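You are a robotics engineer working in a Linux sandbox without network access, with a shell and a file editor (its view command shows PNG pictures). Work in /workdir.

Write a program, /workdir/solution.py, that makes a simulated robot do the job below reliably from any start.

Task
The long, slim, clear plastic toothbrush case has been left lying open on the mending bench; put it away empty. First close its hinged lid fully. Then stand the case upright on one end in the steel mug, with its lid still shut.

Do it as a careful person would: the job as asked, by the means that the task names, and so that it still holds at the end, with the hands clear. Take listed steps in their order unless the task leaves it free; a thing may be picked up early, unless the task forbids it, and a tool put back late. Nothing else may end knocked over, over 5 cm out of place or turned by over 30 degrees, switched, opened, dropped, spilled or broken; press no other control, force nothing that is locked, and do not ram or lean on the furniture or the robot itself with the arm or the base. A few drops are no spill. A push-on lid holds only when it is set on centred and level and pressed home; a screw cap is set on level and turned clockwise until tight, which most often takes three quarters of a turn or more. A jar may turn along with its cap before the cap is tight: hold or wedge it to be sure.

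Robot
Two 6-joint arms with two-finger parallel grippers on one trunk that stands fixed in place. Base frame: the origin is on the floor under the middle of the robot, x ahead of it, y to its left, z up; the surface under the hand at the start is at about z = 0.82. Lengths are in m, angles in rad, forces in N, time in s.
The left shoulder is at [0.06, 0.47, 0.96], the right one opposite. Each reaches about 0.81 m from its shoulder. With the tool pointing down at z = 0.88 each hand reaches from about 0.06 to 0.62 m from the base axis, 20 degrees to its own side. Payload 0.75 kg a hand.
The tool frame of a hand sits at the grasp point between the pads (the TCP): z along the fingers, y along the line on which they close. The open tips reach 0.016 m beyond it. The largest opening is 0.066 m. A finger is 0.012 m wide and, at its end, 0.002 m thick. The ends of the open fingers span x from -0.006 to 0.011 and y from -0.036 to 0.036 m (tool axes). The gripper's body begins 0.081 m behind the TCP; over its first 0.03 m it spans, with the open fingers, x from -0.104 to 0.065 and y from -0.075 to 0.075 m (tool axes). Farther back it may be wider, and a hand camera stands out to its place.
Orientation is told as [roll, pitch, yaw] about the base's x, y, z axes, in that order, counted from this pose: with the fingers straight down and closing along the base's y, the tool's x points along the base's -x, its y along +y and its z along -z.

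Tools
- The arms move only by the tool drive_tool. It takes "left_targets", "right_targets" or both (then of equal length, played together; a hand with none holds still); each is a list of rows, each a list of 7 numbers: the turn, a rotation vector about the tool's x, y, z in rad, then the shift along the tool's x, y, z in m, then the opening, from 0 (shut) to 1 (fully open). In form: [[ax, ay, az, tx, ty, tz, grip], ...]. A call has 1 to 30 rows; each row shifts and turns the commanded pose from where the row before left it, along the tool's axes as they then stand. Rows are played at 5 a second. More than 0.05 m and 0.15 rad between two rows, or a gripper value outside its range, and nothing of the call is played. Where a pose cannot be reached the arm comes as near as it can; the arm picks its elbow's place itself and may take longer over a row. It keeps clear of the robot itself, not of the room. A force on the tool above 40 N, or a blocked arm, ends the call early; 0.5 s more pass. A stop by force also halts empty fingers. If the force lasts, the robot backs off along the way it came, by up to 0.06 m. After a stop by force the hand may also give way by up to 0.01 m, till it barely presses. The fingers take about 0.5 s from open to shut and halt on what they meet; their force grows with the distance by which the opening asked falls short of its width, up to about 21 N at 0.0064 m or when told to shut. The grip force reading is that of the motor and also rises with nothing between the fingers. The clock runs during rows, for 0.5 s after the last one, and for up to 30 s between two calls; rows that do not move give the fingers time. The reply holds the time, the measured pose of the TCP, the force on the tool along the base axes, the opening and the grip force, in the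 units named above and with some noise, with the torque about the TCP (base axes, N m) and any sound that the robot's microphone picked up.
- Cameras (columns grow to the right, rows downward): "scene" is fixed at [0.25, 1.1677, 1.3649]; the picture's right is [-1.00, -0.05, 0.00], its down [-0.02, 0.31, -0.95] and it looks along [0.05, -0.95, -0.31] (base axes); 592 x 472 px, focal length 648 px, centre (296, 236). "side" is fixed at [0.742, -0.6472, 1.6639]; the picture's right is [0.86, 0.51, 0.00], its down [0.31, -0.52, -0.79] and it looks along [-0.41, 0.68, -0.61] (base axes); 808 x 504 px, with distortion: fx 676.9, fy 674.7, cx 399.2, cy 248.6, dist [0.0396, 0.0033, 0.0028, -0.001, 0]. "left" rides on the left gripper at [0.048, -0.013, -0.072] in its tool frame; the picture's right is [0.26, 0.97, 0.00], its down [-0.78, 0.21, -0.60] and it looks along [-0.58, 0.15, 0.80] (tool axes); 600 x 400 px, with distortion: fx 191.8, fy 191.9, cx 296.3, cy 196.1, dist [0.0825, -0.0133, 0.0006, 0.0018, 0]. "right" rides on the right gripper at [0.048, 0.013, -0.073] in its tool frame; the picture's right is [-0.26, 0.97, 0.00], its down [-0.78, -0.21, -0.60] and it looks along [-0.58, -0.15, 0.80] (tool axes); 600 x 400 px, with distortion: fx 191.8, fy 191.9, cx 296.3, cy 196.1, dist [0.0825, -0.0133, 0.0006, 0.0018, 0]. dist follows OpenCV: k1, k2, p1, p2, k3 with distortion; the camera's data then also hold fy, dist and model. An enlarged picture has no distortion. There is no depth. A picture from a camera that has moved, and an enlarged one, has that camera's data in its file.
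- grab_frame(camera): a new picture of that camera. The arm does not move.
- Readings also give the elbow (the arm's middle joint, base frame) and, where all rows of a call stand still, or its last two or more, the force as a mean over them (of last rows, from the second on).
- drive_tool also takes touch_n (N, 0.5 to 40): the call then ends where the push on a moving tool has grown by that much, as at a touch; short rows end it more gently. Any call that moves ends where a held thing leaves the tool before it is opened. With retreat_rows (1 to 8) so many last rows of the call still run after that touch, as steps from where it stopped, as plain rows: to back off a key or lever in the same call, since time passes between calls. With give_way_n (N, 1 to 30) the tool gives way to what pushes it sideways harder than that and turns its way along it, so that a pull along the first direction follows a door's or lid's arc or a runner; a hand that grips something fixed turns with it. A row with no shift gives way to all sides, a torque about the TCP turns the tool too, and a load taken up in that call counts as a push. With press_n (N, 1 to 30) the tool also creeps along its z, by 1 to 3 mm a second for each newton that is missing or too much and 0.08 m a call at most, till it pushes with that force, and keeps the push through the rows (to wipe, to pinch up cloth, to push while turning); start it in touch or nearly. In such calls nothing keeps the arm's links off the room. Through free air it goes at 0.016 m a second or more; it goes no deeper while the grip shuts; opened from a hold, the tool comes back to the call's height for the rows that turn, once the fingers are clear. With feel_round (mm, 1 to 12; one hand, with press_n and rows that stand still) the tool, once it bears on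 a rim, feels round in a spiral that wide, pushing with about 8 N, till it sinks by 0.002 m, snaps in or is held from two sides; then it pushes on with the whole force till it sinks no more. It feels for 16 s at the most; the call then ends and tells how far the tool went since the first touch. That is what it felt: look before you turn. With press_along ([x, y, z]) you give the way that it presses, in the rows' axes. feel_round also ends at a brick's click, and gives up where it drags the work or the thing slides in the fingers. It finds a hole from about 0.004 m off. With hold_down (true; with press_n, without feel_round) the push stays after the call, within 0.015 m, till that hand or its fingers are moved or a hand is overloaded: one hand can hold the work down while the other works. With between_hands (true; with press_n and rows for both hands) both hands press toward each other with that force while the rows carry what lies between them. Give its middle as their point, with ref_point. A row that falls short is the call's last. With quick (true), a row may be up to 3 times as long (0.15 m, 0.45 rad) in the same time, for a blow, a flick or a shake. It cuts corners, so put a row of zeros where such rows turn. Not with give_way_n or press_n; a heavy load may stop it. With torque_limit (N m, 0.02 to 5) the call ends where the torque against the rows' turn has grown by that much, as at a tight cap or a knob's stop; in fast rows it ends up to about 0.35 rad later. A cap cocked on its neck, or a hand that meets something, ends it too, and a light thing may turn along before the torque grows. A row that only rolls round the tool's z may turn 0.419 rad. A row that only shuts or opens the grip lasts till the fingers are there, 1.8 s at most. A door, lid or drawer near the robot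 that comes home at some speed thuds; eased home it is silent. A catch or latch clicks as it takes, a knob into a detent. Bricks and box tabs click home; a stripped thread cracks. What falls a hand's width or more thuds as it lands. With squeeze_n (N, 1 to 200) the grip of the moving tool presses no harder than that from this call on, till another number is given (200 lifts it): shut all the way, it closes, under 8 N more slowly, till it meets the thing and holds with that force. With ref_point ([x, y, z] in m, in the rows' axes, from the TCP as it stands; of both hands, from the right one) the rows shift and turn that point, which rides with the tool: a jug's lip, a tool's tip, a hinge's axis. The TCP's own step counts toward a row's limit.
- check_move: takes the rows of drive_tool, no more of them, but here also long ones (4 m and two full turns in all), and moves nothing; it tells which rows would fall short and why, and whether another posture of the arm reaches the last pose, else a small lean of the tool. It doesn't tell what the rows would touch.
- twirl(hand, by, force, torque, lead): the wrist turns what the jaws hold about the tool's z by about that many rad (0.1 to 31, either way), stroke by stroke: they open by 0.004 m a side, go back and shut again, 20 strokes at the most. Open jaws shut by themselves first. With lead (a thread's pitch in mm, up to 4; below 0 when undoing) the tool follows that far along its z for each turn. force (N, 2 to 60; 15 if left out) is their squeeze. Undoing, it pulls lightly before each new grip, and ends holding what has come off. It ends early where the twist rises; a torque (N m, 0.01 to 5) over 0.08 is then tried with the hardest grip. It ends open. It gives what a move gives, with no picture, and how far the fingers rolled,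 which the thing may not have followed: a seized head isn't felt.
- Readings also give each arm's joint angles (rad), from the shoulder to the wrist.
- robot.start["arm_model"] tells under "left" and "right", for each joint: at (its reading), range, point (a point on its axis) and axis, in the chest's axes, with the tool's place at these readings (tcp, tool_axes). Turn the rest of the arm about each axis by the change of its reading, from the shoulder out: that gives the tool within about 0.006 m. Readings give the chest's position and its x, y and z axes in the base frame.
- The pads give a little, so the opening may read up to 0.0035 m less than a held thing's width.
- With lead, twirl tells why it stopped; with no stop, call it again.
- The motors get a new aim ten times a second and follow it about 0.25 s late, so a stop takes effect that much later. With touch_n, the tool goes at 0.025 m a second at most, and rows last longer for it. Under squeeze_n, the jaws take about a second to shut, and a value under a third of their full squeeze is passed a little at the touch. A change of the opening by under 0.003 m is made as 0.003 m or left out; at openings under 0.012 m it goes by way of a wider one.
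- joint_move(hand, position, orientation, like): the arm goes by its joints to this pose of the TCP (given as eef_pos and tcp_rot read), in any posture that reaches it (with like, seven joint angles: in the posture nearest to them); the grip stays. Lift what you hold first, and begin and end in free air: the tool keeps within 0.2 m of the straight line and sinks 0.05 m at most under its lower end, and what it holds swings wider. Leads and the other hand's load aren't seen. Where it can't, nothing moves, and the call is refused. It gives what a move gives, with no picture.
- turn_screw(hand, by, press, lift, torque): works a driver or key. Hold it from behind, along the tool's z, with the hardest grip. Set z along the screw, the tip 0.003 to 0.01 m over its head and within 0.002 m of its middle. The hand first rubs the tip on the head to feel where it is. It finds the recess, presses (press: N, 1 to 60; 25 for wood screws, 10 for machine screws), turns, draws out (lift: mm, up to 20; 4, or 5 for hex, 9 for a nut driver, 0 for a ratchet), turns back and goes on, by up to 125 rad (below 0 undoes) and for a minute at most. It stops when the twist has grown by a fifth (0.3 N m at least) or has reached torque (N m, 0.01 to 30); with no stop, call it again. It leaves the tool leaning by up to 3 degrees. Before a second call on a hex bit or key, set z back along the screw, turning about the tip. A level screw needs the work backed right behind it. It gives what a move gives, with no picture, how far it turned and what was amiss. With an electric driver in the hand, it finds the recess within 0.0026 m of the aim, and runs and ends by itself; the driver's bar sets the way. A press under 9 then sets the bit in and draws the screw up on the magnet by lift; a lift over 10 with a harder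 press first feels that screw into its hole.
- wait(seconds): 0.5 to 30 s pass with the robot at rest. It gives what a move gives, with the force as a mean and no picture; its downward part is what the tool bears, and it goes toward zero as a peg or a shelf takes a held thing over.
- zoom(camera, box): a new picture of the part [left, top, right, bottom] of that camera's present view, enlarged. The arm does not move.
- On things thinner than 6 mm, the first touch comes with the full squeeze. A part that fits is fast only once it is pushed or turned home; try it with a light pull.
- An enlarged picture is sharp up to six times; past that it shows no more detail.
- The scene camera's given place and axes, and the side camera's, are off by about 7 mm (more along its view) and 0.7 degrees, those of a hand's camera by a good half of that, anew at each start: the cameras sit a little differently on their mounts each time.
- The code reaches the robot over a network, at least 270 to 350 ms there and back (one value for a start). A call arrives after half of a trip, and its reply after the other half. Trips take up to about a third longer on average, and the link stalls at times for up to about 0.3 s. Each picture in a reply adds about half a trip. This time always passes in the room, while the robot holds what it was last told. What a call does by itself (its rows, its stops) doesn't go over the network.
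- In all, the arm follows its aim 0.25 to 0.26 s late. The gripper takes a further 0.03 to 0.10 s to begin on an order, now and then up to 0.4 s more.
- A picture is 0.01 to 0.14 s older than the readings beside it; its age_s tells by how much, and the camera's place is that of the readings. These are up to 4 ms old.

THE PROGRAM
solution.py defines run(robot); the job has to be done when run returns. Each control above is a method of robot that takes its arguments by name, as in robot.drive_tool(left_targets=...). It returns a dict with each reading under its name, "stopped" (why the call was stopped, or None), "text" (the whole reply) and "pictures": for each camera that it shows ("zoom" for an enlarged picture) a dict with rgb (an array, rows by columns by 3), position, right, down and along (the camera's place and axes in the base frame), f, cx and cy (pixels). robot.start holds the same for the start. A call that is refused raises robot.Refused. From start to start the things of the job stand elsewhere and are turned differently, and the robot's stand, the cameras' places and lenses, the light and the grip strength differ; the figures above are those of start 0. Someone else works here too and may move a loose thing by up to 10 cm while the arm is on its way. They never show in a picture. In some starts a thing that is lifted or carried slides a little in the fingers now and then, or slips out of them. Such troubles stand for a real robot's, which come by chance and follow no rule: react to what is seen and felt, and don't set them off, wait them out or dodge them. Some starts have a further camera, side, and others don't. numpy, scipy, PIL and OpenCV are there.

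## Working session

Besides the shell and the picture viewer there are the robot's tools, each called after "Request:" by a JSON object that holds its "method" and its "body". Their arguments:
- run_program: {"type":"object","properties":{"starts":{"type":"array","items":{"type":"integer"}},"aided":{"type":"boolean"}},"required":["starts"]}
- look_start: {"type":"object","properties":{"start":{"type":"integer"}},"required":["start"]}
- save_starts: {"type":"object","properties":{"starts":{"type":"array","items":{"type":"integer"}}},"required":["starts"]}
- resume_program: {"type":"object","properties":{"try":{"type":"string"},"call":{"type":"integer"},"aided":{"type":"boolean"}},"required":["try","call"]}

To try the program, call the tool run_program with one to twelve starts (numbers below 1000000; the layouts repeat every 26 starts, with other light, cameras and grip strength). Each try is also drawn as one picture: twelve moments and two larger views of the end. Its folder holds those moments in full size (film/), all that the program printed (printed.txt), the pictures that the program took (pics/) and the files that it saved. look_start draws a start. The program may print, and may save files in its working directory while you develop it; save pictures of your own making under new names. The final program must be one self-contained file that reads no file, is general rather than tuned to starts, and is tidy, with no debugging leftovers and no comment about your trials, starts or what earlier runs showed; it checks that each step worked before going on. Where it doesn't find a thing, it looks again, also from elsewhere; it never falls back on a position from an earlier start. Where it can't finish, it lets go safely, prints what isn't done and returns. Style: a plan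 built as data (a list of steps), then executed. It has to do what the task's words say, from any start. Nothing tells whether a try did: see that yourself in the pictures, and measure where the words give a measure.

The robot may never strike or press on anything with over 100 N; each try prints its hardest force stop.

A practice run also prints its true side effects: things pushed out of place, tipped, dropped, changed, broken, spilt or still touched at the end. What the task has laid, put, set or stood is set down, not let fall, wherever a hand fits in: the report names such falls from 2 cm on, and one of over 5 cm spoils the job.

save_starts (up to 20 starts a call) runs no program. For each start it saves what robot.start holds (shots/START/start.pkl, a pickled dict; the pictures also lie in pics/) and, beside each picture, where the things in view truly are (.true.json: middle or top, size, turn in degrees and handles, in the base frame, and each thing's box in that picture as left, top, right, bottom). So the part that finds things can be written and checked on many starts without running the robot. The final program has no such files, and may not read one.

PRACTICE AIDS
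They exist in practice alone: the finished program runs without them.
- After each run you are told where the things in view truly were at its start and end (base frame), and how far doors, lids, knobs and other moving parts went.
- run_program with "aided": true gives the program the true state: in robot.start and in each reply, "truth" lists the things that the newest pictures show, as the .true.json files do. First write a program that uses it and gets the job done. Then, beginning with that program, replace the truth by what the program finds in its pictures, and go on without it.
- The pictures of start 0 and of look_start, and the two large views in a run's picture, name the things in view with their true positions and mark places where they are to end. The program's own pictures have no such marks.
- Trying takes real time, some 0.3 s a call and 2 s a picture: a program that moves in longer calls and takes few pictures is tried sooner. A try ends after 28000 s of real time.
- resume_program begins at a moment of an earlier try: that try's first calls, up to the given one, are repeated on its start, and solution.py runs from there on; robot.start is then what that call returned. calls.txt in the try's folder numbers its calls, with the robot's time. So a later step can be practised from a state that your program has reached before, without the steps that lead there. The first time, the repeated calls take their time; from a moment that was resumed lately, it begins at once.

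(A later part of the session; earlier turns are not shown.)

```bash
cd /workdir; cat src/d_plan.py
```

```text
# ---------------------------------------------------------------- motions, told in the frame of the case

Hold = namedtuple("Hold", "pitch flip shift")
HOLDS = [Hold(pitch * DEG, flip, shift) for pitch, flip, shift in product(range(-40, 41, 10), (0, np.pi), (0, -0.04, 0.04))]
LEAD, LIFT, HOVER, PRONGS = 0.015, 0.03, 0.035, 0.010


def reach_for(point, hold, roll=0.0):
    """The pose that brings the fingertips to a point."""
    R = rx(roll * DEG) @ ry(hold.pitch) @ rz(hold.flip) @ TOOL_DOWN
    return Pose(np.add(point, [hold.shift, 0, 0]) - TIP * R[:, 2], R)


def backed(pose, distance):
    return pose + -distance * pose.R[:, 2]


def on_flap(case, hold, lean, along, off, lead=0.0, roll=None):
    """Fingertips `along` the flap and `off` its inner side, while it leans forward by `lean` degrees."""
    point = [0, WIDTH / 2 - lead, case.bottom] + rx(lean * DEG) @ [0, off, along]
    return reach_for(point, hold, lean if roll is None else roll)


def lean_of(case):
    return 90 - (case.opening - case.roll * (case.roll < -8 * DEG)) / DEG


def pinching(case, hold):
    """Down from above the standing flap until the fingers are astride it."""
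    roll = np.clip(lean_of(case) + 10, -10, 30)
    astride = on_flap(case, hold, (lean_of(case) + roll) / 2, 0.016, case.flap / 2, roll=roll)
    return [backed(astride, distance) for distance in (0.055, 0.027, 0.013, 0)]


def folding(case, hold):
    """Roll about the hinge. Drawing the case forward meanwhile keeps its lower part flat."""
    first = np.clip(lean_of(case) + 10, -10, 30)
    return [on_flap(case, hold, first + share * (50 - first), 0.016, case.flap / 2, LEAD * share)
            + (0.007 * share - 0.004) * UP for share in np.linspace(0.15, 1, 6)]


def leaving(case, hold):
    """Out from the half-shut flap, and above the case."""
    return [on_flap(case, hold, 48, 0.05, case.flap / 2 + 0.0035, roll=50), reach_for([0, -0.005, 0.09], hold, 30)]


def sweeping(case, hold):
    """With the back of the shut fingers, from behind the flap and along its arc until it is nearly down."""
    first = lean_of(case)
    return [leaving(case, hold)[1], on_flap(case, hold, first - 10, 0.04, case.flap + 0.022, roll=50),
            on_flap(case, hold, first, 0.024, case.flap + 0.018, roll=50)] + [
        on_flap(case, hold, first + share * (86 - first), 0.024, case.flap + 0.003, 0.006 * share, 50 - 20 * share)
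        for share in np.linspace(0, 1, 6)]


def pressing(case, hold, along):
    """Down to the flap's free edge with both fingertips, and along its arc until it lies flat."""
    first = min(lean_of(case), 85)
    return [reach_for([0, -0.005, 0.075], hold, 8), on_flap(case, hold, first, along, case.flap + 0.01, roll=8)] + [
        on_flap(case, hold, lean, along, case.flap, roll=8) for lean in (first, 90)]


def gripping(case, hold):
    """Down from above the shut case until the fingers are astride it."""
    return [backed(reach_for([0, 0, 0.009], hold), distance) for distance in (0.07, 0.04, 0.02, 0)]


def viewing(R, point):
    """With the tool turned like this, the pose from which the camera sees all of a case at this point."""
    return Pose(point - R @ [-0.04, 0, 0.11], R)


def upright(rim, heading, height, aside=0.0, short=0.0):
    """The case's frame with its +x end down, this high over the rim; it may stand aside or short of the mug."""
    R = rz(heading) @ ry(np.pi / 2)
    return Pose(rim + height * UP - R @ [LENGTH / 2, -aside, (TRAY + LID) / 2 - short], R)


def sighting(arm, rim, heading):
    """The upright frame from which the mug shows in the gap between the fingers."""
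    return upright(rim, heading, HOVER, -0.03 * np.sign(arm.kin.shoulder[1]), -0.015)


# ---------------------------------------------------------------- planning

FINGERS = np.array([[x, side * y, z] for side in (-1, 1) for x in (-0.01, 0.01)
                    for y, z in ((0.036, TIP), (0.05, -0.015), (0.065, -0.045))])
BODY = np.vstack([grid((-0.03, 0, 0.03), np.linspace(-0.075, 0.075, 5), (-0.081, -0.12)),
                  grid((-0.104, -0.07, 0.065), (-0.03, 0, 0.03), (-0.081, -0.12)),
                  grid((-0.04, 0.04), (-0.04, 0.04), (-0.16, -0.22))])
OUTLINE = grid(np.linspace(-LENGTH / 2, LENGTH / 2, 9), (-WIDTH / 2, WIDTH / 2), (0, TRAY + LID))
FOOTPRINT = grid(np.linspace(-0.105, 0.105, 22), np.linspace(-0.036, 0.036, 8), [0])


def cheapest(options, complaint):
    options = [option for option in options if np.isfinite(option[0])]
    if not options:
        raise Impasse(complaint)
    return min(options, key=lambda option: option[0])[1:]


class Planner:
    """Chooses arms, grips and paths that are in reach and keep clear of the bench and the mug."""

    def __init__(self, arms):
        self.arms, self.caution = arms, 1.0
        self.rim, self.crest = None, RIM
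        self.bare, self.edge = None, None

    def from_mug(self, points):
        """How far points keep from the mug and what stands in it, wherever its handle may be."""
        return np.maximum(points[..., 2] - self.crest,
                          norm(points[..., :2] - self.rim[:2]) - MUG_RADIUS - self.caution * HANDLE)

    def near_mug(self, points, margin):
        return self.from_mug(points).min() < margin

    def well_on_bench(self, frame):
        return frame.p[0] > self.edge + 0.04 * self.caution

    def clear(self, poses, margin=0.01):
        body = poses.place(BODY)
        return (body[..., 2].min() > TABLE + 0.015 and body[..., 0].max() < BACK_LIMIT
                and not self.near_mug(body, margin) and not self.near_mug(poses.place(FINGERS), margin / 2))

    def effort(self, arm, poses, spare=0.008):
        strain = arm.kin.strain(poses, spare - 0.012 * (1 - self.caution))
        return strain if np.isfinite(strain) and self.clear(poses) else np.inf

    @staticmethod
    def travel(arm, pose):
        return np.abs(arm.kin.inverse(pose) - arm.goal).max()

    def route(self, arm, pose, load=None):
        """A joint path to this pose, arched as much as it takes to pass over things."""
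        start, end = arm.goal, arm.kin.inverse(pose)
        share = np.linspace(0, 1, 61)[:, None]
        arch = np.sin(np.pi * share)
        blend = np.clip(1.3 * share - 0.15, 0, 1)
        best = None
        for rise, fold in sorted(product((0, 0.12, 0.25, 0.4, 0.6), (0, 0.3, 0.6)), key=sum):
            path = start + (blend if rise else share) * (end - start) + arch * [0, -rise - fold / 2, fold, 0, 0, 0]
            path = np.clip(path, arm.kin.low - 0.05, arm.kin.high + 0.05)
            poses = arm.kin.forward(path)
            points = poses.place(np.vstack([FINGERS, BODY] + ([] if load is None else [load.place(OUTLINE)])))
            gap = np.minimum(points[..., 2] - TABLE - 0.065, BACK_LIMIT - points[..., 0])
            gap = np.minimum(gap, self.from_mug(points) - 0.02).min(1)
            allowed = np.minimum(0, np.minimum(gap[0] + 0.3 * share[:, 0], gap[-1] + 0.3 * (1 - share[:, 0])))
            breach = (allowed - gap).max()
            if best is None or breach < best[0]:
                best = breach, path
            if breach < 0.003:
                break
        breach, path = best
        if breach > 0.03:
            raise Impasse("there is no clear path")
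        poses = arm.kin.forward(path)
        swing = Rotation.from_matrix(poses.R[1:] @ np.swapaxes(poses.R[:-1], 1, 2)).magnitude()
        rows = np.r_[0, np.cumsum(np.maximum(norm(np.diff(poses.p, axis=0)) / 0.03, swing / 0.11) + 1e-6)]
        marks = np.linspace(0, rows[-1], int(rows[-1]) + 2)[1:]
        return np.column_stack([np.interp(marks, rows, joint) for joint in path.T])

    def view(self, point, yaw):
        """An arm and a pose to look at what lies at this point, along this direction if it can."""
        options = []
        for arm, twist, pitch, roll in product(self.arms, range(0, 360, 30), (-40, -25, -10, 5), (-30, -15, 0, 15, 30)):
            pose = viewing(rz(yaw + twist * DEG) @ rx(roll * DEG) @ ry(pitch * DEG) @ TOOL_DOWN, point)
            cost = self.effort(arm, pose) + 3 * abs(np.sin(twist * DEG)) + abs(roll) / 30 + abs(pitch + 10) / 60
            if np.isfinite(cost):
                options.append((cost + 0.15 * self.travel(arm, pose), arm, pose))
        return cheapest(options, "no arm can look there")

    def holds(self, case, motion, spare=0.008):
        """The costs of making a motion with each arm in each hold, the cheapest first."""
        options = []
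        for arm, hold in product(self.arms, HOLDS):
            poses = case.frame @ Pose.stack(motion(case, hold))
            cost = self.effort(arm, poses, spare) + (hold.pitch / DEG / 25) ** 2 + 10 * abs(hold.shift)
            if np.isfinite(cost):
                options.append((cost + 0.15 * self.travel(arm, poses[0]), arm, hold))
        return sorted(options, key=lambda option: option[0])

    def headings(self, arm, grip, spare):
        """The costs of the ways to face the mug with the case held in this grip."""
        outward = self.rim - arm.kin.shoulder
        options = []
        for heading in np.arctan2(outward[1], outward[0]) + np.pi + np.arange(-70, 71, 10) * DEG:
            over, down = (upright(self.rim, heading, height) @ grip for height in (HOVER, -MUG_DEPTH - 0.01))
            poses = Pose.stack([sighting(arm, self.rim, heading) @ grip, over, down, backed(down, 0.08)])
            options.append((self.effort(arm, poses, spare), heading))
        return options

    def backdrops(self, arm, heading, grip):
        """Poses near the mug in which the camera sees the held case's end against bare wood, the best first."""
        options, patch = [], grid([LENGTH / 2], np.linspace(-0.03, 0.03, 5), np.linspace(-0.015, 0.035, 5))
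        for aside, short in grid(np.arange(-0.2, 0.21, 0.04), np.arange(-0.08, 0.17, 0.04)):
            frame = upright(self.rim, heading, HOVER, aside, short)
            camera, around = (frame @ grip @ arm.mount).p, frame.place(patch)
            behind = camera + (around - camera) * (TABLE - camera[2]) / (around[:, 2:] - camera[2])
            hidden = (behind[:, 0] < self.edge + 0.02) | (norm(behind[:, :2] - self.rim[:2]) < 0.07)
            cost = 10 * (1 - self.bare(behind) + hidden.mean()) + 4 * np.hypot(aside, short)
            if not self.near_mug(frame.place(OUTLINE), 0.02):
                options.append((cost + 0.5 * self.effort(arm, frame @ grip, 0.004), frame @ grip))
        return [pose for cost, pose in sorted(options, key=lambda option: option[0]) if np.isfinite(cost)]

    def takers(self):
        """The grips in which some arm can stand the shut case in the mug."""
        options = []
        for arm, pitch, shift in product(self.arms, (10, 20, 30, 40), (-0.022, -0.03)):
            hold = Hold(-pitch * DEG, 0.0, shift)
            poses = gripping(None, hold)
            cost = min(self.headings(arm, poses[-1], 0.012))[0] + abs(pitch - 30) / 25 + (shift > -0.025) * 0.3
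            if np.isfinite(cost):
                options.append((cost, arm, hold, Pose.stack([*poses, poses[-1] + 0.04 * UP])))
        return options

    def taking(self, frame, takers):
        return [(cost + self.effort(arm, frame @ Pose(R=rz(end)) @ poses), arm, hold, end)
                for (cost, arm, hold, poses), end in product(takers, (0, np.pi))]

    def spots(self, case):
        """Frames on bare bench to which the case could be moved, the nearest first."""
        spots = []
        for x, y in grid(np.arange(0.33, 0.56, 0.03), case.y + np.arange(-0.36, 0.37, 0.04)):
            for swing in np.arange(-165, 166, 15) * DEG:
                spots.append((4 * np.hypot(x - case.x, y - case.y) + 0.5 * abs(swing), x, y, swing))
        for cost, x, y, swing in sorted(spots):
            frame = Pose([x, y, case.z], rz(case.yaw + swing))
            room = frame.place(FOOTPRINT)
            if self.well_on_bench(frame) and not self.near_mug(room, 0.02) and self.bare(room) > 0.885 + 0.1 * self.caution:
                yield 1.5 + cost, frame

    def shelf(self, arm, case, grip):
        """The nearest spot on which the arm can lay the case that it holds."""
        for _, spot in chain([(0, case.frame)], self.spots(case)):
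            poses = Pose.stack([spot @ grip, spot @ grip + LIFT * UP])
            if np.isfinite(self.effort(arm, poses, 0.0)) and not self.near_mug(spot.place(OUTLINE), 0.0):
                return spot
        raise Impasse("there is nowhere to lay the case")

    def ferry(self, arm, case, spot, grip):
        """The cost of carrying the case low over the bench to a spot."""
        frames = (case.frame + LIFT * UP).towards(spot + LIFT * UP, 0.03, 0.2)
        if self.near_mug(frames.place(OUTLINE * [1, 2, 1]), -0.01):
            return np.inf
        return self.effort(arm, frames @ grip, 0.004)

    def closing(self, case):
        """The arm and hold for closing the lid, and the spot to which the case must go first, if any."""
        takers, holds, half = self.takers(), [], replace(case, opening=55 * DEG, roll=0.0)
        for cost, arm, hold in self.holds(case, pinching):
            later = [pose + [0, -LEAD, 0] for pose in leaving(half, hold) + sweeping(half, hold)]
            holds.append((cost, arm, hold, pinching(case, hold)[-1], Pose.stack(folding(case, hold) + later)))
        best = (np.inf,)
        for detour, spot in chain([(0, None)], self.spots(case)):
            if not holds or detour + holds[0][0] > best[0]:
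                break
            frame, relay = spot or case.frame, None
            shut = frame @ Pose([0, -LEAD - 0.006, 0])
            for cost, arm, hold, grip, poses in holds if self.well_on_bench(shut) else []:
                if cost + detour < best[0]:
                    cost += detour + self.effort(arm, frame @ poses)
                    if cost < best[0] and spot:
                        cost += self.ferry(arm, case, spot, grip)
                    if cost < best[0]:
                        if relay is None:
                            relay = min([3.0] + [option[0] for option in self.taking(shut, takers)])
                        best = min(best, (cost + relay, arm, hold, spot), key=lambda option: option[0])
        return cheapest([best], "no arm can close the lid")

    def relaying(self, case, takers):
        """The arm, hold and spot for moving the shut case to where it can be taken to the mug."""
        holds, best = self.holds(case, gripping), (np.inf,)
        for detour, spot in self.spots(case) if holds and takers else []:
            if detour + holds[0][0] > best[0]:
                break
            detour += min(option[0] for option in self.taking(spot, takers))
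            for cost, arm, hold in holds:
                if cost + detour < best[0]:
                    cost += detour + self.ferry(arm, case, spot, gripping(case, hold)[-1])
                    best = min(best, (cost, arm, hold, spot), key=lambda option: option[0])
        return cheapest([best], "the case cannot be brought within reach of the mug")
```

```bash
cd /workdir; cat src/c_see.py
```

```text
# ---------------------------------------------------------------- pictures

def grid(*axes):
    return np.array(list(product(*axes)), float)


def blur(image, sigma):
    return cv2.GaussianBlur(image.astype(np.float32), (0, 0), sigma)


def ramp(value, low, high):
    return np.clip((value - low) / (high - low), 0, 1)


CELL = 0.003
XS, YS = np.arange(0.12, 0.75, CELL), np.arange(-0.85, 0.85, CELL)


def convolve(image, kernel):
    return cv2.filter2D(np.float32(image), -1, np.float32(kernel), borderType=cv2.BORDER_CONSTANT)


class View:
    """A picture, freed of distortion, with its camera and what each pixel says about the wood.

    Its tint is a mix of the colour channels in which the wood's grain cancels,
    so that clear plastic stands out as a step above the bench's level.
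    """

    def __init__(self, picture, arm=None):
        self.camera, self.arm = camera_of(picture), arm
        self.focal, self.centre = picture["f"], np.array([picture["cx"], picture["cy"]])
        rgb, seen = picture["rgb"], np.full(picture["rgb"].shape[:2], 255, np.uint8)
        if picture.get("dist") is not None:
            lens = np.array([[self.focal, 0, self.centre[0]], [0, picture["fy"], self.centre[1]], [0, 0, 1]])
            plain = np.array([[self.focal, 0, self.centre[0]], [0, self.focal, self.centre[1]], [0, 0, 1]])
            rgb, seen = (cv2.undistort(image, lens, np.array(picture["dist"]), None, plain) for image in (rgb, seen))
        for side in (-1, 1) if arm else ():
            finger = np.vstack([grid((-0.006, 0.006), (0.001, 0.003), [TIP]),
                                grid((-0.012, 0.024), (0.001, 0.05), [-0.058])]) + [0, arm.opening / 2, 0]
            outline = cv2.convexHull(self.project(arm.pose.place(finger * [1, side, 1])).astype(np.int32))
            cv2.fillConvexPoly(seen, outline, 0)
        self.seen = cv2.erode(seen, np.ones((3, 3), np.uint8)) == 255
        self.logs = red, green, blue = np.moveaxis(np.log(blur(rgb, 0.8) + 8), -1, 0)
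        self.glare = ramp(red, np.log(252), np.log(260))
        tint, sure = self.against_wood(self.on_bench() & (red - blue > 0.2) & (red > np.log(60)))
        light, warmth = (np.median(image[sure]) if sure.any() else 9.0 for image in (green, red - blue))
        self.tint = tint = np.float32(np.minimum(tint, 0.7) * (1 - self.glare))
        self.wood = np.float32((1 - ramp(tint, 0.04, 0.09)) * self.seen)
        self.clear = np.float32(ramp(tint, 0.04, 0.09) * ramp(green - light, -1.3, -0.9) * self.seen)
        self.bare = self.wood * (red - blue > 0.55 * warmth)
        self.litter = self.seen & (np.maximum(green, blue) - red > 0.35)

    def on_bench(self):
        rows, columns = np.indices(self.seen.shape)
        rays = np.dstack([columns - self.centre[0], rows - self.centre[1], np.full(rows.shape, self.focal)])
        rays = rays @ self.camera.R.T
        ahead = self.camera.p[0] + rays[..., 0] * (TABLE - self.camera.p[2]) / np.minimum(rays[..., 2], -1e-3)
        return self.seen & (ahead > 0.28) & (ahead < 0.6) & (rays[..., 2] < 0)

    def against_wood(self, wood):
        """The grain-free mix, less its level on the wood round about; and the pixels that are surely wood."""
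        red, green, blue = self.logs
        if wood.sum() < 500:
            return np.ones_like(red), np.zeros_like(wood)
        tint = green - red / 0.65
        wood = wood & (tint < np.percentile(tint[wood], 40) + 0.12)
        inner = cv2.erode(wood.astype(np.uint8), np.ones((9, 9), np.uint8)) > 0
        if inner.sum() > 500:
            grain_red, grain_green = ((channel - blur(channel, 3))[inner] for channel in (red, green))
            tint = green - red / np.clip(grain_red @ grain_green / (grain_green @ grain_green), 0.5, 0.8)
        level = usual = np.percentile(tint[wood], 45)
        for slack in (0.07, 0.05, 0.04):
            weight = np.float32(self.seen & (np.abs(tint - level + 0.04) < slack + 0.04) & (red - blue > 0.15))
            sums = [cv2.resize(blur(cv2.resize(image, None, fx=0.25, fy=0.25, interpolation=cv2.INTER_AREA), 6),
                               red.shape[::-1]) for image in (weight * (tint - usual), weight)]
            level = usual + sums[0] / (sums[1] + 0.01)
        return tint - level, wood

    def project(self, points):
        local = (points - self.camera.p) @ self.camera.R
        return self.centre + self.focal * local[..., :2] / np.maximum(local[..., 2:], 0.005)

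    def sample(self, image, pixels):
        return ndimage.map_coordinates(image, np.moveaxis(pixels[..., ::-1], -1, 0), np.float32, order=1)

    def from_above(self, images, z, xs=XS, ys=YS):
        """The images as they fall on a level grid at height z."""
        pixels = self.project(np.stack(np.broadcast_arrays(xs[:, None], ys, z), -1))
        return [self.sample(image, pixels) for image in images]

    def pixels_across(self, length, point):
        return length * self.focal / norm(point - self.camera.p)


# ---------------------------------------------------------------- outlines

def silhouette(view, frames, shapes):
    """Points on the outline of some convex shapes: their shape, their place on it and the outward normal."""
    corners = [view.project(frame.place(shape)).astype(np.float32) for frame, shape in zip(frames, shapes)]
    hulls = [cv2.convexHull(pixels, returnPoints=False)[:, 0] for pixels in corners]
    found = []
    for part, (shape, pixels, hull) in enumerate(zip(shapes, corners, hulls)):
        for a, b in zip(hull, np.roll(hull, -1)):
            run = pixels[b] - pixels[a]
            count = int(min(norm(run) / 2.5, norm(shape[b] - shape[a]) / 0.004) + 0.7)
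            for share in (np.arange(count) + 0.5) / max(count, 1):
                found.append([part, *(shape[a] + share * (shape[b] - shape[a])), *(run[::-1] * [1, -1] / norm(run))])
    found = np.array(found).reshape(-1, 6)
    parts, points, normals = found[:, 0].astype(int), found[:, 1:4], found[:, 4:]
    beyond = view.project(Pose.stack(frames)[parts].place(points[:, None])[:, 0]) + 3 * normals
    outer = [all(cv2.pointPolygonTest(pixels[hull], pixel.tolist(), False) < 0 for pixels, hull in zip(corners, hulls))
             for pixel in beyond]
    return parts[outer], points[outer], normals[outer]


def nearest_steps(view, pixels, normals, reach):
    """How far out along each normal the tint steps down to bare wood, and how clearly it does."""
    offsets = np.arange(-reach - 4, reach + 4.1, 0.5)
    lines = pixels[:, None] + offsets[:, None] * normals[:, None]
    tint, seen, clear = (view.sample(image, lines) for image in (view.tint, view.seen, view.clear))
    fall = tint[:, 6:-10] - tint[:, 10:-6]
    peak = fall >= ndimage.maximum_filter1d(fall, 5, axis=1)
    bare = 1 - ramp(np.minimum(tint[:, 13:-3], tint[:, 16:]), 0.05, 0.25)
    worth = ramp(fall, 0.01, 0.06) * peak * bare * seen[:, 12:-4] * clear[:, 5:-11]
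    best = (worth * (1 - 0.4 * (offsets[8:-8] / reach) ** 2)).argmax(1)
    return offsets[8:-8][best], worth[np.arange(len(best)), best]


def fit_outline(view, frames_of, shapes, start, spread, reach):
    """Move a model onto the outline of the clear plastic. Gives the share of outline that agrees, and its numbers."""
    start, spread = np.asarray(start, float), np.asarray(spread, float)
    change = np.zeros(len(start))

    def pixels_of(change):
        frames = Pose.stack(frames_of(start + change * spread))[part]
        return view.project(frames.place(points[:, None])[:, 0])

    reach = np.clip(reach, 4, 30)
    for reach in (reach, 0.7 * reach + 1, 0.3 * reach + 2, 3, None):
        part, points, normals = silhouette(view, frames_of(start + change * spread), shapes)
        if len(part) < 8:
            return 0.0, start
        pixels = pixels_of(change)
        offsets, worth = nearest_steps(view, pixels, normals, reach or 1.5)
        if reach is None or worth.sum() < 4:
            break
        goal, softness = (normals * pixels).sum(1) + offsets, max(1.0, reach / 5)
        for _ in range(4):
            misses = (normals * pixels_of(change)).sum(1) - goal
            slopes = np.column_stack([(normals * pixels_of(change + 0.01 * unit)).sum(1) - goal - misses
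                                      for unit in np.eye(len(start))]) / 0.01
            weights = 0.4 * worth / (softness ** 2 + misses ** 2)
            change = change - np.linalg.solve(slopes.T * weights @ slopes + np.eye(len(start)),
                                              slopes.T * weights @ misses + change)
    shown = view.sample(view.seen, pixels + 4 * normals) * view.sample(view.seen, pixels - 4 * normals) > 0.9
    outside = np.max([view.sample(view.wood, pixels + out * normals) for out in (3, 5)], 0)
    inside = view.sample(view.bare, pixels - 2.5 * normals)
    votes = np.sqrt(worth) * (0.3 + 0.7 * outside) - 2 * inside
    return votes[shown].sum() / max(shown.sum(), 0.35 * len(part)) - 0.004 * change @ change, start + change * spread


# ---------------------------------------------------------------- the case

def rounded_box(height):
    quarter = np.array([[LENGTH / 2, WIDTH / 2 - 0.005], [LENGTH / 2 - 0.0015, WIDTH / 2 - 0.0015],
                        [LENGTH / 2 - 0.005, WIDTH / 2]])
    return np.array([[*(corner * signs), z] for corner in quarter for signs in grid((-1, 1), (-1, 1))
                     for z in (0, height)])


@dataclass(frozen=True)
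class Case:
    """The case on the bench. Its frame lies under the middle of its lower part, with the hinge towards +y.

    The lower part is the tray, or the lid if the case has tipped over; the other part is the flap.
    """

    x: float
    y: float
    yaw: float
    opening: float
    bottom: float = TRAY
    z: float = TABLE
    roll: float = 0.0
    pitch: float = 0.0

    @property
    def flap(self):
        return TRAY + LID - self.bottom

    @property
    def frame(self):
        return Pose([self.x, self.y, self.z], rz(self.yaw))

    @property
    def middle(self):
        return np.mean([part.p[:2] for part in self.parts()], 0)

    def centred(self, x, y, yaw):
        turned = replace(self, x=0.0, y=0.0, yaw=yaw)
        return replace(turned, x=x - turned.middle[0], y=y - turned.middle[1])

    def at(self, frame):
        return replace(self, x=frame.p[0], y=frame.p[1], z=frame.p[2], yaw=np.arctan2(frame.R[1, 0], frame.R[0, 0]))

    def shifted(self, along, aside):
        return self.at(self.frame @ Pose([along, aside, 0]))

    def parts(self):
        """The frames of the lower part and the flap, as they appear to a camera that is read slightly askew."""
        lower = self.frame @ Pose(R=rx(self.roll) @ ry(self.pitch))
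        return [lower, lower @ Pose([0, WIDTH / 2, self.bottom], rx(-self.opening)) @ Pose([0, -WIDTH / 2, 0])]


def fit_case(view, guess, slack, hinge=0.0):
    """The case near a guess that may be off by `slack` metres and, in its hinge, by `hinge` radians."""
    names = ("x", "y", "yaw", "opening", "z", "roll", "pitch")
    guess = replace(guess, pitch=0.0)
    away = norm((guess.frame.p - view.camera.p)[:2])

    def case_of(numbers):
        return replace(guess, **dict(zip(names, numbers)))

    agreement, numbers = fit_outline(
        view, lambda numbers: case_of(numbers).parts(), [rounded_box(guess.bottom), rounded_box(guess.flap)],
        [getattr(guess, name) for name in names], [slack, slack, 6 * slack, hinge, 0.004 + 0.03 * away, 0.04, 0.04],
        view.pixels_across(slack, guess.frame.p))
    return agreement, case_of(numbers)


def refit_case(view, guess, slack, hinge=0.0):
    """The same, tried from several places, since an outline easily settles on the long sides alone."""

    def best_of(seeds):
        return max((fit_case(view, seed, slack, hinge) for seed in seeds),
                   key=lambda fit: fit[0] - 2.5 * norm(fit[1].frame.p - guess.frame.p))

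    _, case = best_of([guess.shifted(0, aside) for aside in (0, -slack, slack)]
                      + [replace(guess, opening=guess.opening + 1.5 * hinge)])
    along = (case.frame.inverse() @ guess.frame).p[0]
    case = replace(guess, x=case.x, y=case.y, yaw=case.yaw, opening=case.opening)
    return best_of(case.shifted(along + shift, 0) for shift in (0, -0.018, 0.018, -0.04, 0.04))


def streaks(view, count):
    """The likeliest places and directions of a long clear thing with wood on both sides."""
    clear, wood = view.from_above([view.clear, view.wood], TABLE + 0.018)
    scores, yaws = [], np.arange(0, 180, 7.5) * DEG
    for yaw in yaws:
        along, across = np.tensordot(rz(-yaw)[:2, :2], np.mgrid[-45:46, -45:46] * CELL, 1)

        def mean(image, middle, half):
            patch = (np.abs(along - middle[0]) < half[0]) & (np.abs(across - middle[1]) < half[1])
            return convolve(image, patch / patch.sum())

        left, right = (np.maximum(mean(wood, (0, side * 0.031), (0.08, 0.004)) * 0.9,
                                  mean(wood, (0, side * 0.05), (0.08, 0.005))) for side in (-1, 1))
        ends = sum(mean(wood, (side * 0.12, 0), (0.008, 0.014)) for side in (-1, 1))
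        core = mean(clear, (0, 0), (0.088, 0.012)) + 0.2 * mean(clear, (0, 0), (0.097, 0.024))
        scores.append(core ** 4 * (np.minimum(left, right) + 0.2 * (left + right) + 0.3 * ends))
    best, found = np.max(scores, 0) * ((XS > 0.22) & (XS < 0.62))[:, None], []
    for _ in range(count):
        i, j = np.unravel_index(best.argmax(), best.shape)
        if best[i, j] < 0.15:
            break
        found.append((XS[i], YS[j], yaws[np.argmax([score[i, j] for score in scores])]))
        best[np.hypot(XS[:, None] - XS[i], YS - YS[j]) < 0.05] = 0
    return found


POSTURES = [Case(0, 0, 0, 110 * DEG), Case(0, 0, 0, 55 * DEG), Case(0, 0, 0, 0.0),
            Case(0, 0, 0, 110 * DEG, LID, TABLE + 0.005, -15 * DEG), Case(0, 0, 0, 55 * DEG, LID)]


def find_case(view, expected, postures=POSTURES):
    """The case that agrees best with a picture, in the expected posture unless another is clearly better."""

    def fit(fitter, guess):
        agreement, case = fitter(view, guess, 0.02, min(guess.opening, 12 * DEG))
        turned = np.cos(case.yaw - expected.yaw) < 0 and expected.opening < FOLDED
        possible = 0.2 < case.x < BACK_LIMIT and case.opening < 135 * DEG
        return agreement - 0.1 * turned - (not possible), case, guess

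    def polished(postures, places, count):
        guesses = [posture.centred(x, y, yaw + end) for posture, (x, y, yaw), end in product(postures, places, (0, np.pi))]
        fits = sorted((fit(fit_case, guess) for guess in guesses), key=lambda fit: -fit[0])[:count]
        return [fit(refit_case, replace(guess, x=case.x, y=case.y, yaw=case.yaw))[:2] for _, case, guess in fits]

    places = streaks(view, 2)
    nearby = [(*expected.shifted(0, aside).middle, expected.yaw) for aside in np.arange(-3, 4) * 0.025]
    fits = polished([expected], places + nearby, 4)
    agreement, case = max(fits, key=lambda fit: fit[0])
    surprise = 0.17 if expected.bottom == TRAY else 0.0
    if agreement < 0.92 - surprise:
        others = polished(postures, places + [(*case.middle, case.yaw)], 3)
        fits += [(agreement - surprise, case) for agreement, case in others if agreement > 0.68]
    return max(fits, key=lambda fit: fit[0])


def consensus(fits, dead_ends=()):
    """The case that most cameras agree on, at the mean of their places, and how much speaks for it."""
    weights = np.array([max(agreement, 0.01) ** 2 for agreement, _ in fits])
    middles = np.array([case.middle for _, case in fits])
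    shares = weights * (norm(middles[:, None] - middles) < 0.07)
    support = shares.sum(1) - [0.5 * sum(norm(middle - end) < 0.05 for end in dead_ends) for middle in middles]
    best = (support + weights).argmax()
    case = fits[best][1]
    return support[best], case.centred(*np.average(middles, 0, shares[best]), case.yaw)


def fit_held(view, tool, grip):
    """Where the tool really is in the frame of the shut case that it holds, if it was thought to be at `grip`."""

    def slid(numbers):
        return Pose(grip.p + numbers[:3], turn(numbers[3:]) @ grip.R)

    fits = [fit_outline(view, lambda numbers: [tool @ slid(numbers).inverse()], [rounded_box(TRAY + LID)],
                        [along, 0, out, 0, swing, 0], [0.012, 0.002, 0.006, 0.03, 0.08, 0.03], 25)
            for along, out, swing in product((0, -0.025, 0.025), (0, 0.013, 0.026), (0, -0.15, 0.15, -0.3, 0.3))]
    agreement, numbers = max(fits, key=lambda fit: fit[0] - 0.4 * abs(fit[1][4]) - 3 * norm(fit[1][:3]))
    return agreement, slid(numbers)


def bare_bench(views, case):
    """A test of whether points lie on bare wood, the place of the case included."""
    bare, litter = np.max([view.from_above([view.bare, view.litter], TABLE) for view in views], 0) > 0.5
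    cells = case.frame.inverse().place(np.stack(np.broadcast_arrays(XS[:, None], YS, case.z), -1))
    bare |= (np.abs(cells[..., 0]) < LENGTH / 2 + 0.03) & (np.abs(cells[..., 1]) < 0.06) & (XS[:, None] > 0.3)
    free = ndimage.binary_closing(bare, iterations=2) & ~ndimage.binary_dilation(litter, iterations=5)

    def share(points):
        cells = (points[..., :2].reshape(-1, 2) - [XS[0], YS[0]]) / CELL
        return ndimage.map_coordinates(free, cells.T, float, order=0).mean()

    return share


def front_edge(views):
    """How far ahead the bench begins, by the camera that puts it farthest."""
    edges = []
    for view in views:
        wood = ndimage.uniform_filter(view.from_above([view.bare], TABLE)[0], 9)[:, np.abs(YS) < 0.3] > 0.45
        edges.append(np.percentile(XS[wood.argmax(0)], 40))
    return np.clip(max(edges), 0.29, 0.35)


# ---------------------------------------------------------------- the mug

RIM = TABLE + MUG_HEIGHT


def rims(view, z, xs=XS, ys=YS):
    """For each cell of a level grid, how well the edges round it line up to the mug's rim."""
    cell = xs[1] - xs[0]
    seen, *colours = view.from_above([view.seen, *view.logs], z, xs, ys)
    seen = cv2.erode(seen, np.ones((5, 5))) > 0.9
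    slopes = [np.gradient(blur(colour, max(0.5, 0.0007 / cell))) for colour in colours]
    edges = np.mean([(along + 1j * across) ** 2 for along, across in slopes], 0)
    edges *= seen / (np.abs(edges) + (33 * cell) ** 2)
    steps = np.arange(-int(0.04 / cell), int(0.04 / cell) + 1) * cell
    offsets = steps[:, None] + 1j * steps
    ring = np.exp(-0.5 * ((np.abs(offsets) - MUG_RADIUS + 0.001) / max(0.0012, 0.6 * cell)) ** 2)
    ring /= ring.sum()
    radial = ring * np.exp(2j * np.angle(offsets))
    return (convolve(edges.real, radial.real) + convolve(edges.imag, radial.imag)) / np.maximum(convolve(seen, ring), 0.7)


def find_mug(views):
    """Where most cameras see a rim, and by how much that place leads the next."""
    votes = sum(blur(ndimage.maximum_filter(ramp(rims(view, RIM), 0.25, 0.7), 13 if view.arm else 9), 2) for view in views)
    votes *= ((XS > 0.25) & (XS < 0.62))[:, None]
    i, j = np.unravel_index(votes.argmax(), votes.shape)
    return votes[i, j] - votes[np.hypot(XS[:, None] - XS[i], YS - YS[j]) > 0.06].max(), np.array([XS[i], YS[j], RIM])


def fit_rim(view, guess, slack):
    """The middle of the rim, within `slack` metres of a guess, and how clearly it shows."""
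    xs, ys = (middle + np.arange(-slack - 0.04, slack + 0.04, 0.001) for middle in guess[:2])
    fits = []
    for z in RIM + np.arange(-0.016, 0.017, 0.004):
        score = rims(view, z, xs, ys)[40:-40, 40:-40]
        i, j = np.unravel_index(score.argmax(), score.shape)
        fits.append((score[i, j] - 200 * (z - RIM) ** 2, np.array([xs[40 + i], ys[40 + j], z])))
    return max(fits, key=lambda fit: fit[0])


def rises_from_mug(views, rim):
    """Whether no camera sees bare wood where the case would stand out of the mug, upright or leaning."""
    leans = np.vstack([UP, UP + 0.25 * rz(np.arange(0, 360, 45) * DEG)[:, :, 0]])
    columns = leans[:, None] * np.linspace(0.02, 0.09, 8)[:, None] + 0.05 * (leans[:, None] - UP)
    wood = []
    for view in views:
        clarity, seen = fit_rim(view, rim, 0.04)
        if clarity > 0.45:
            wood.append(view.sample(view.bare, view.project(seen + columns)).mean(1))
    return bool(wood) and np.max(wood, 0).min() < 0.3


def lies_apart(views, rim):
    """Whether several cameras see the shut case on the bench, other than in line with the mug."""
    fits = []
    for view in views:
        agreement, case = find_case(view, POSTURES[2], postures=[])
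        sight = np.linspace(view.camera.p, case.frame.p, 100)
        fits.append((agreement * (norm(sight[:, :2] - rim[:2]).min() > 0.05), case))
    return consensus(fits)[0] > 1.1
```

```bash
cd /workdir; cat src/x_dev.py; cat tv.py lg.py t2.py t6.py t7.py; for s in 3 14 15 16; do echo == $s; grep -B4 -A3 SETBACK runs/014_start$s/trace.txt | cut -c1-260; done
```

```text
import pickle, time, traceback
np.set_printoptions(precision=4, suppress=True, linewidth=200)
class DEV:
    T = {}; log = []; out = open('trace.txt', 'w'); step = ''; job = None
def upd(r):
    for t in r.get('truth') or []: DEV.T[t['name']] = t
def say(*a): DEV.out.write(' '.join(map(str, a)) + '\n'); DEV.out.flush()
I = lambda v: '[' + ' '.join('%.0f' % x for x in v) + ']'
def show(c): return '%.3f %.3f z%+.0f y%.0f op%.0f b%d r%.0f p%.0f'%(c.x,c.y,1000*(c.z-TABLE),wrap(c.yaw)/DEG,c.opening/DEG,c.bottom*1000,c.roll/DEG,c.pitch/DEG)
def state():
    c = DEV.T.get('toothbrush travel case'); l = DEV.T.get('travel case lid'); m = DEV.T.get('steel mug')
    return '| %s y%s t%s lid %s mug %s' % (I(1000 * np.array(c['centre'])), c.get('yaw'), c.get('tilt'), l and l['now'], m and I(1000 * (m['centre'][:2] + 0.023 * rz(m['yaw'] * DEG)[:2, 0]))) if c else ''
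_follow = Arm.follow
def follow(s, path, **k):
    try: _follow(s, path, **k)
    finally:
        r = s.reading; upd(r)
        extra = [x for x in r['text'].split('\n') if not x.startswith(('left', 'right', 'time', 'chest')) or 'reach' in x]
        say('  ', r['time'], s.name[0], len(path), I(1000 * s.pose.p), 'lag', I(1000 * s.lag), 'F', I(s.force), 'w', s.opening, state(), extra or '')
Arm.follow = follow
_jump = Arm.jump
def jump(s, pose):
    _jump(s, pose); say('   JUMP', s.name[0], I(1000 * pose.p), '->', I(1000 * s.pose.p), s.reading['text'].split('\n')[0][:80])
Arm.jump = jump
class Spy:
    def __init__(s, robot): s.r = robot
    def __getattr__(s, k): return getattr(s.r, k)
    def keep(s, q, cam, key):
        upd(q); j = DEV.job; a = [a for a in j.arms if a.name == cam]
        DEV.log.append(dict(tag=DEV.step, cam=cam, zoom=key == 'zoom', pic=q['pictures'][key], T=dict(DEV.T), reading={k: v for k, v in (a[0].reading if a else {}).items() if k not in ('pictures', 'truth')},
                            case=vars(j.case).copy(), rim=j.planner.rim, grip=j.grip and (j.grip.p, j.grip.R)))
        return q
    def grab_frame(s, camera): return s.keep(s.r.grab_frame(camera=camera), camera, camera)
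    def zoom(s, camera, box): return s.keep(s.r.zoom(camera=camera, box=box), camera, 'zoom')
def spy(name, text):
    f = globals()[name]
    def g(*a, **k):
        t = time.process_time(); r = f(*a, **k); say(' #%d' % (len(DEV.log) - 1), name, text(r, *a), '%.1fs' % (time.process_time() - t)); return r
    globals()[name] = g
spy('find_case', lambda r, *a: '%.2f %s' % (r[0], show(r[1])))
spy('rises_from_mug', lambda r, *a: r)
spy('front_edge', lambda r, *a: r)
spy('consensus', lambda r, *a: '%.2f %s' % (r[0], show(r[1])))
spy('find_mug', lambda r, *a: '%.2f %s' % r)
spy('fit_rim', lambda r, *a: '%.2f %s' % r)
spy('fit_held', lambda r, v, t, g: '%.2f end moved %s' % (r[0], I(1000 * ((g @ r[1].inverse()).place(np.array([[.097, 0, .0165]]))[0] - [.097, 0, .0165]))))
_track = Job.track
def track(s, hinge):
    global refit_case
    f = refit_case
    def g(*a): r = f(*a); say(' #%d' % (len(DEV.log) - 1), 'track %.2f' % r[0], show(r[1])); return r
    refit_case = g
    try: _track(s, hinge)
    finally: refit_case = f
Job.track = track
def wrapped(step):
    def action(job):
        DEV.step, DEV.job = step.name, job; say(step.name.upper())
        try: step.action(job)
        except Setback as e: say('SETBACK', e); raise
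        except Exception: say('SETBACK', traceback.format_exc()); raise
    return step._replace(action=action)
PLAN = [wrapped(step) for step in PLAN]
_run = run
def run(robot):
    upd(robot.start)
    try: _run(Spy(robot))
    except Exception: print(traceback.format_exc()[-1200:])
    finally: pickle.dump(DEV.log, open('log.pkl', 'wb'))
from lg import *
import time,sys
exec(''.join(open('src/'+f).read() for f in('a_geom.py','c_see.py')))
np.set_printoptions(precision=3,suppress=True,linewidth=200)
class A:
    def __init__(s,e):
        r,h=e['reading'],e['cam']; s.opening=r[h+'_grip_width']
        s.pose=Pose(r[h+'_eef_pos'],Rotation.from_euler('xyz',r[h+'_tcp_rot']).as_matrix()@TOOL_DOWN)
def view(e):
    v=View(e['pic'],A(e) if e['cam'] in('left','right') else None); p=e['pic']; im=bgr(e)
    if p.get('dist') is not None:
        im=cv2.undistort(im,np.array([[p['f'],0,p['cx']],[0,p['fy'],p['cy']],[0,0,1]]),np.array(p['dist']),None,np.array([[p['f'],0,p['cx']],[0,p['f'],p['cy']],[0,0,1]]))
    v.im=im; return v
def maps(v):
    im=v.im.copy().astype(float); im[...,0]+=120*v.clear; im[...,1]+=40*v.wood; im[~v.seen]=im[~v.seen]*0.8+[0,0,50]
    return np.clip(im,0,255).astype(np.uint8)
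def draw(v,frames,shapes,im,k=1):
    part,pts,n=silhouette(v,frames,shapes)
    if not len(part): return
    px=v.project(Pose.stack(frames)[part].place(pts[:,None])[:,0]); off,hit=nearest_steps(v,px,n,2)
    for p,h in zip(px,hit): cv2.circle(im,tuple(int(x) for x in np.clip(((p+.5)*k-.5)*8,-1e5,1e5)),8,(0,int(255*min(1,2*h)),int(255*min(1,2-2*h))),-1,cv2.LINE_AA,3)
def dcase(v,c,im=None):
    if im is None: im=v.im.copy();im[~v.seen]=im[~v.seen]*0.8+[0,0,50]
    draw(v,c.parts(),[rounded_box(c.bottom),rounded_box(c.flap)],im); return im
def tcase(e):
    c=e['T']['toothbrush travel case'];return Case(*c['centre'][:2],c['yaw']*DEG,e['T']['travel case lid']['now']*DEG)
def tmug(e):
    m=e['T']['steel mug']; return np.array(m['centre'][:2])+0.023*rz(m['yaw']*DEG)[:2,0]
def show(c): return '%.3f %.3f z%+.0f y%.0f op%.0f b%d r%.0f p%.0f'%(c.x,c.y,1000*(c.z-TABLE),wrap(c.yaw)/DEG,c.opening/DEG,c.bottom*1000,c.roll/DEG,c.pitch/DEG)
def shots(starts):
    import json
    for s in starts:
        st=pickle.load(open(f'shots/{s}/start.pkl','rb')); T={}
        for f in glob.glob(f'shots/{s}/pics/*.true.json'):
            for t in json.load(open(f))['things']: T[t['name']]=t
        for cam,p in st['pictures'].items(): yield dict(run='shot_%d'%s,tag='start',cam=cam,pic=p,T=T,reading=st)
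import pickle,glob,cv2,numpy as np
from mont import mont
def load(pat):
    out=[]
    for d in sorted(glob.glob('runs/'+pat)):
        try: L=pickle.load(open(d+'/log.pkl','rb'))
        except Exception: continue
        for i,e in enumerate(L): e['run']=d[5:];e['i']=i;out.append(e)
    return out
def bgr(e): return np.ascontiguousarray(e['pic']['rgb'][...,::-1])
from tv import *
ims=[];lab=[]
for e in load(sys.argv[1]):
    if not e['zoom']: continue
    v=view(e); g=Pose(*e['grip']); tool=A(e).pose; im=v.im.copy(); im[~v.seen]=im[~v.seen]*0.8+[0,0,50]
    if e['tag']=='erect':
        a,g2=fit_held(v,tool,g); draw(v,[tool@g2.inverse()],[rounded_box(.033)],im)
    else:
        a,r=fit_rim(v,e['rim'],0.04)
        for p in v.project(r+0.034*rz(np.arange(0,360,10)*DEG)[:,:,0]): cv2.circle(im,tuple(map(int,p)),1,(0,255,0),-1)
        for p in v.project((tool@g.inverse()).place(rounded_box(.033))): cv2.circle(im,tuple(map(int,np.clip(p,-1e4,1e4))),2,(255,0,255),-1)
    ims.append(im[:,100:500]); lab.append('%s %d %s %.2f'%(e['run'][4:],e['i'],e['tag'],a))
mont(ims[:20],'v/a.png',5,0.8,lab)
from tv import *
# t6.py run idx,idx.. : find_case fits drawn
L=load(sys.argv[1]); ims=[];lab=[]
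for i in map(int,sys.argv[2].split(',')):
    e=L[i]; v=view(e); a,c=find_case(v,Case(**e['case']))
    t=tcase(e); b,c2=fit_case(v,t,0.02,0.2*(t.opening>0.1))
    ims+= [maps(v),dcase(v,c),dcase(v,c2)]; lab+=[str(i),'%.2f '%a+show(c),'T %.2f '%b+show(c2)]
    print(i,streaks(v,3))
mont(ims,'v/a.png',3,0.9,lab)
from tv import *
# t7.py run:idx,... : track fits drawn
ims=[];lab=[];C={}
for w in sys.argv[1].split(','):
    r,i=w.split(':'); L=C.setdefault(r,load(r)); e=L[int(i)]; v=view(e); c0=Case(**e['case'])
    a,c=refit_case(v,c0,0.014,8*DEG*(c0.opening>0))
    t=tcase(e); t=replace(t,yaw=t.yaw+np.pi*(np.cos(t.yaw-c0.yaw)<0)); b,c2=fit_case(v,t,0.012,0.1*(t.opening>0.1))
    ims+= [maps(v),dcase(v,c),dcase(v,c2)]; lab+=[w,'%.2f '%a+show(c),'T %.2f '%b+show(c2)]
mont(ims,'v/a.png',3,0.9,lab)
== 3
   49.8 r 1 [413 -30 863] lag [-0 1 2] F [-1 -0 1] w 0.0248 | [457 -25 831] y22.0 t0 lid 41.9 mug [454 338] 
   51.5 r 4 [421 -52 878] lag [-1 -1 -5] F [11 10 -8] w 0.0254 | [463 -44 842] y27.0 t6 lid 41.9 mug [454 338] 
   53.2 r 4 [416 -40 910] lag [-1 -0 -4] F [-2 -1 -9] w 0.0656 | [461 -52 849] y24.0 t18 lid 42.8 mug [454 338] 
 #10 track 0.46 0.472 -0.041 z-4 y24 op58 b22 r-1 p-1
SETBACK the case is not where it was
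   55.2 r 1 [417 -40 911] lag [-1 0 -3] F [-0 0 -8] w 0.0656 | [461 -52 851] y24.0 t19 lid 42.8 mug [454 338] 
   57.1 r 4 [411 -70 971] lag [0 -1 -4] F [4 4 -6] w 0.0656 | [433 -90 897] y34.0 t45 lid 42.9 mug [454 338] 
LOCATE
== 14
   32.0 r 3 [363 -127 923] lag [0 1 -1] F [-9 -13 -2] w 0.066 | [404 -137 831] y51.0 t0 lid 110.0 mug [347 100] 
 #5 track 0.99 0.407 -0.142 z+2 y53 op113 b22 r-0 p2
   34.4 r 3 [375 -126 899] lag [1 0 0] F [-11 -12 0] w 0.066 | [425 -92 831] y55.0 t0 lid 110.0 mug [347 100] 
 #6 track 0.36 0.435 -0.071 z-0 y59 op112 b22 r1 p2
SETBACK the case is not where it was
   36.6 r 1 [376 -125 898] lag [2 1 -1] F [-8 -10 1] w 0.066 | [438 -64 831] y58.0 t0 lid 110.0 mug [347 100] 
   38.2 r 4 [361 -126 963] lag [-1 2 -5] F [-0 -2 -10] w 0.066 | [438 -64 831] y58.0 t0 lid 110.0 mug [347 100] 
LOCATE
== 15
   84.6 l 3 [387 154 889] lag [-1 0 1] F [1 -2 6] w 0.0661 | [373 126 831] y-151.0 t0 lid 13.0 mug [404 305] 
 #16 track 0.79 0.420 0.165 z+7 y-149 op9 b22 r3 p-1
   86.9 l 3 [416 171 890] lag [-0 1 -0] F [-14 12 -2] w 0.0661 | [373 126 831] y-151.0 t0 lid 13.0 mug [404 305] 
 #17 track 0.32 0.414 0.161 z+11 y-149 op9 b22 r5 p0
SETBACK the case is not where it was
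   88.8 l 1 [417 171 890] lag [0 0 -0] F [-13 9 -1] w 0.0661 | [373 126 831] y-151.0 t0 lid 13.0 mug [404 305] 
   90.4 l 4 [414 178 957] lag [1 1 -2] F [-2 1 -10] w 0.0661 | [373 126 831] y-151.0 t0 lid 13.0 mug [404 305] 
LOCATE
--
   125.3 l 3 [375 152 880] lag [1 0 1] F [3 -3 7] w 0.0098 | [373 126 831] y-151.0 t0 lid 13.0 mug [404 305] 
   126.7 l 3 [375 152 874] lag [1 0 1] F [3 -3 7] w 0.0098 | [374 126 831] y-151.0 t0 lid 8.6 mug [404 305] 
   127.9 l 2 [376 151 872] lag [2 -1 5] F [2 -2 11] w 0.0095 | [375 124 831] y-151.0 t0 lid 4.9 mug [404 305] 
   129.7 l 5 [372 156 913] lag [-0 1 -2] F [-2 0 -10] w 0.0098 | [375 125 831] y-151.0 t0 lid 6.2 mug [404 305] 
SETBACK the catch did not click
   130.9 l 1 [372 157 914] lag [0 1 -1] F [0 -1 -7] w 0.0255 | [375 125 831] y-151.0 t0 lid 6.2 mug [404 305] 
   132.5 l 4 [369 162 982] lag [0 1 -3] F [-1 1 -10] w 0.0255 | [375 125 831] y-151.0 t0 lid 6.2 mug [404 305] 
LOCATE
== 16
   51.6 l 1 [369 -49 877] lag [-1 -0 1] F [1 -4 3] w 0.0262 | [405 -77 831] y-47.0 t0 lid 64.9 mug [527 264] 
   53.2 l 4 [353 -65 898] lag [-1 -0 -0] F [-4 28 1] w 0.0262 | [405 -77 831] y-47.0 t0 lid 64.9 mug [527 264] 
   54.9 l 4 [362 -56 924] lag [-0 1 -5] F [9 -26 -1] w 0.066 | [405 -77 831] y-47.0 t0 lid 64.9 mug [527 264] 
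 #9 track 0.84 0.397 -0.087 z+4 y-44 op71 b22 r-1 p-2
SETBACK the lid did not stay folded
   56.8 l 1 [362 -55 924] lag [-1 1 -5] F [6 -22 -2] w 0.066 | [405 -77 831] y-47.0 t0 lid 64.9 mug [527 264] 
   58.4 l 4 [329 -55 983] lag [-0 -1 -4] F [0 2 -8] w 0.066 | [405 -77 831] y-47.0 t0 lid 64.9 mug [527 264] 
LOCATE
--
   119.0 r 2 [397 -102 920] lag [-0 -1 -2] F [14 16 0] w 0.066 | [391 -74 831] y-45.0 t0 lid 18.1 mug [527 264] 
 #21 track 0.64 0.430 -0.123 z+14 y-52 op9 b22 r6 p2
   121.6 r 4 [425 -128 925] lag [0 -1 -0] F [-4 -4 -8] w 0.066 | [391 -74 831] y-45.0 t0 lid 18.1 mug [527 264] 
 #22 track 0.16 0.431 -0.116 z+16 y-52 op10 b22 r7 p1
SETBACK the case is not where it was
   123.5 r 1 [425 -128 926] lag [1 -0 1] F [-3 -3 -7] w 0.066 | [391 -74 831] y-45.0 t0 lid 18.1 mug [527 264] 
   125.2 r 4 [419 -132 992] lag [0 -0 -3] F [-1 -1 -9] w 0.066 | [391 -74 831] y-45.0 t0 lid 18.1 mug [527 264] 
LOCATE
--
   172.2 r 4 [398 -100 895] lag [-0 -1 -1] F [10 13 1] w 0.066 | [391 -74 831] y-45.0 t0 lid 18.1 mug [527 264] 
 #30 track 0.69 0.422 -0.113 z+13 y-53 op9 b22 r7 p1
   174.6 r 3 [416 -118 894] lag [-0 -2 -1] F [-3 -2 -3] w 0.066 | [391 -74 831] y-45.0 t0 lid 18.1 mug [527 264] 
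 #31 track 0.35 0.421 -0.105 z+14 y-52 op8 b22 r8 p2
SETBACK the case is not where it was
   176.5 r 1 [416 -118 895] lag [-0 -2 -1] F [-2 -2 -4] w 0.066 | [391 -74 831] y-45.0 t0 lid 18.1 mug [527 264] 
   178.1 r 4 [412 -122 962] lag [1 -1 -3] F [-1 -1 -9] w 0.066 | [391 -74 831] y-45.0 t0 lid 18.1 mug [527 264] 
LOCATE
```

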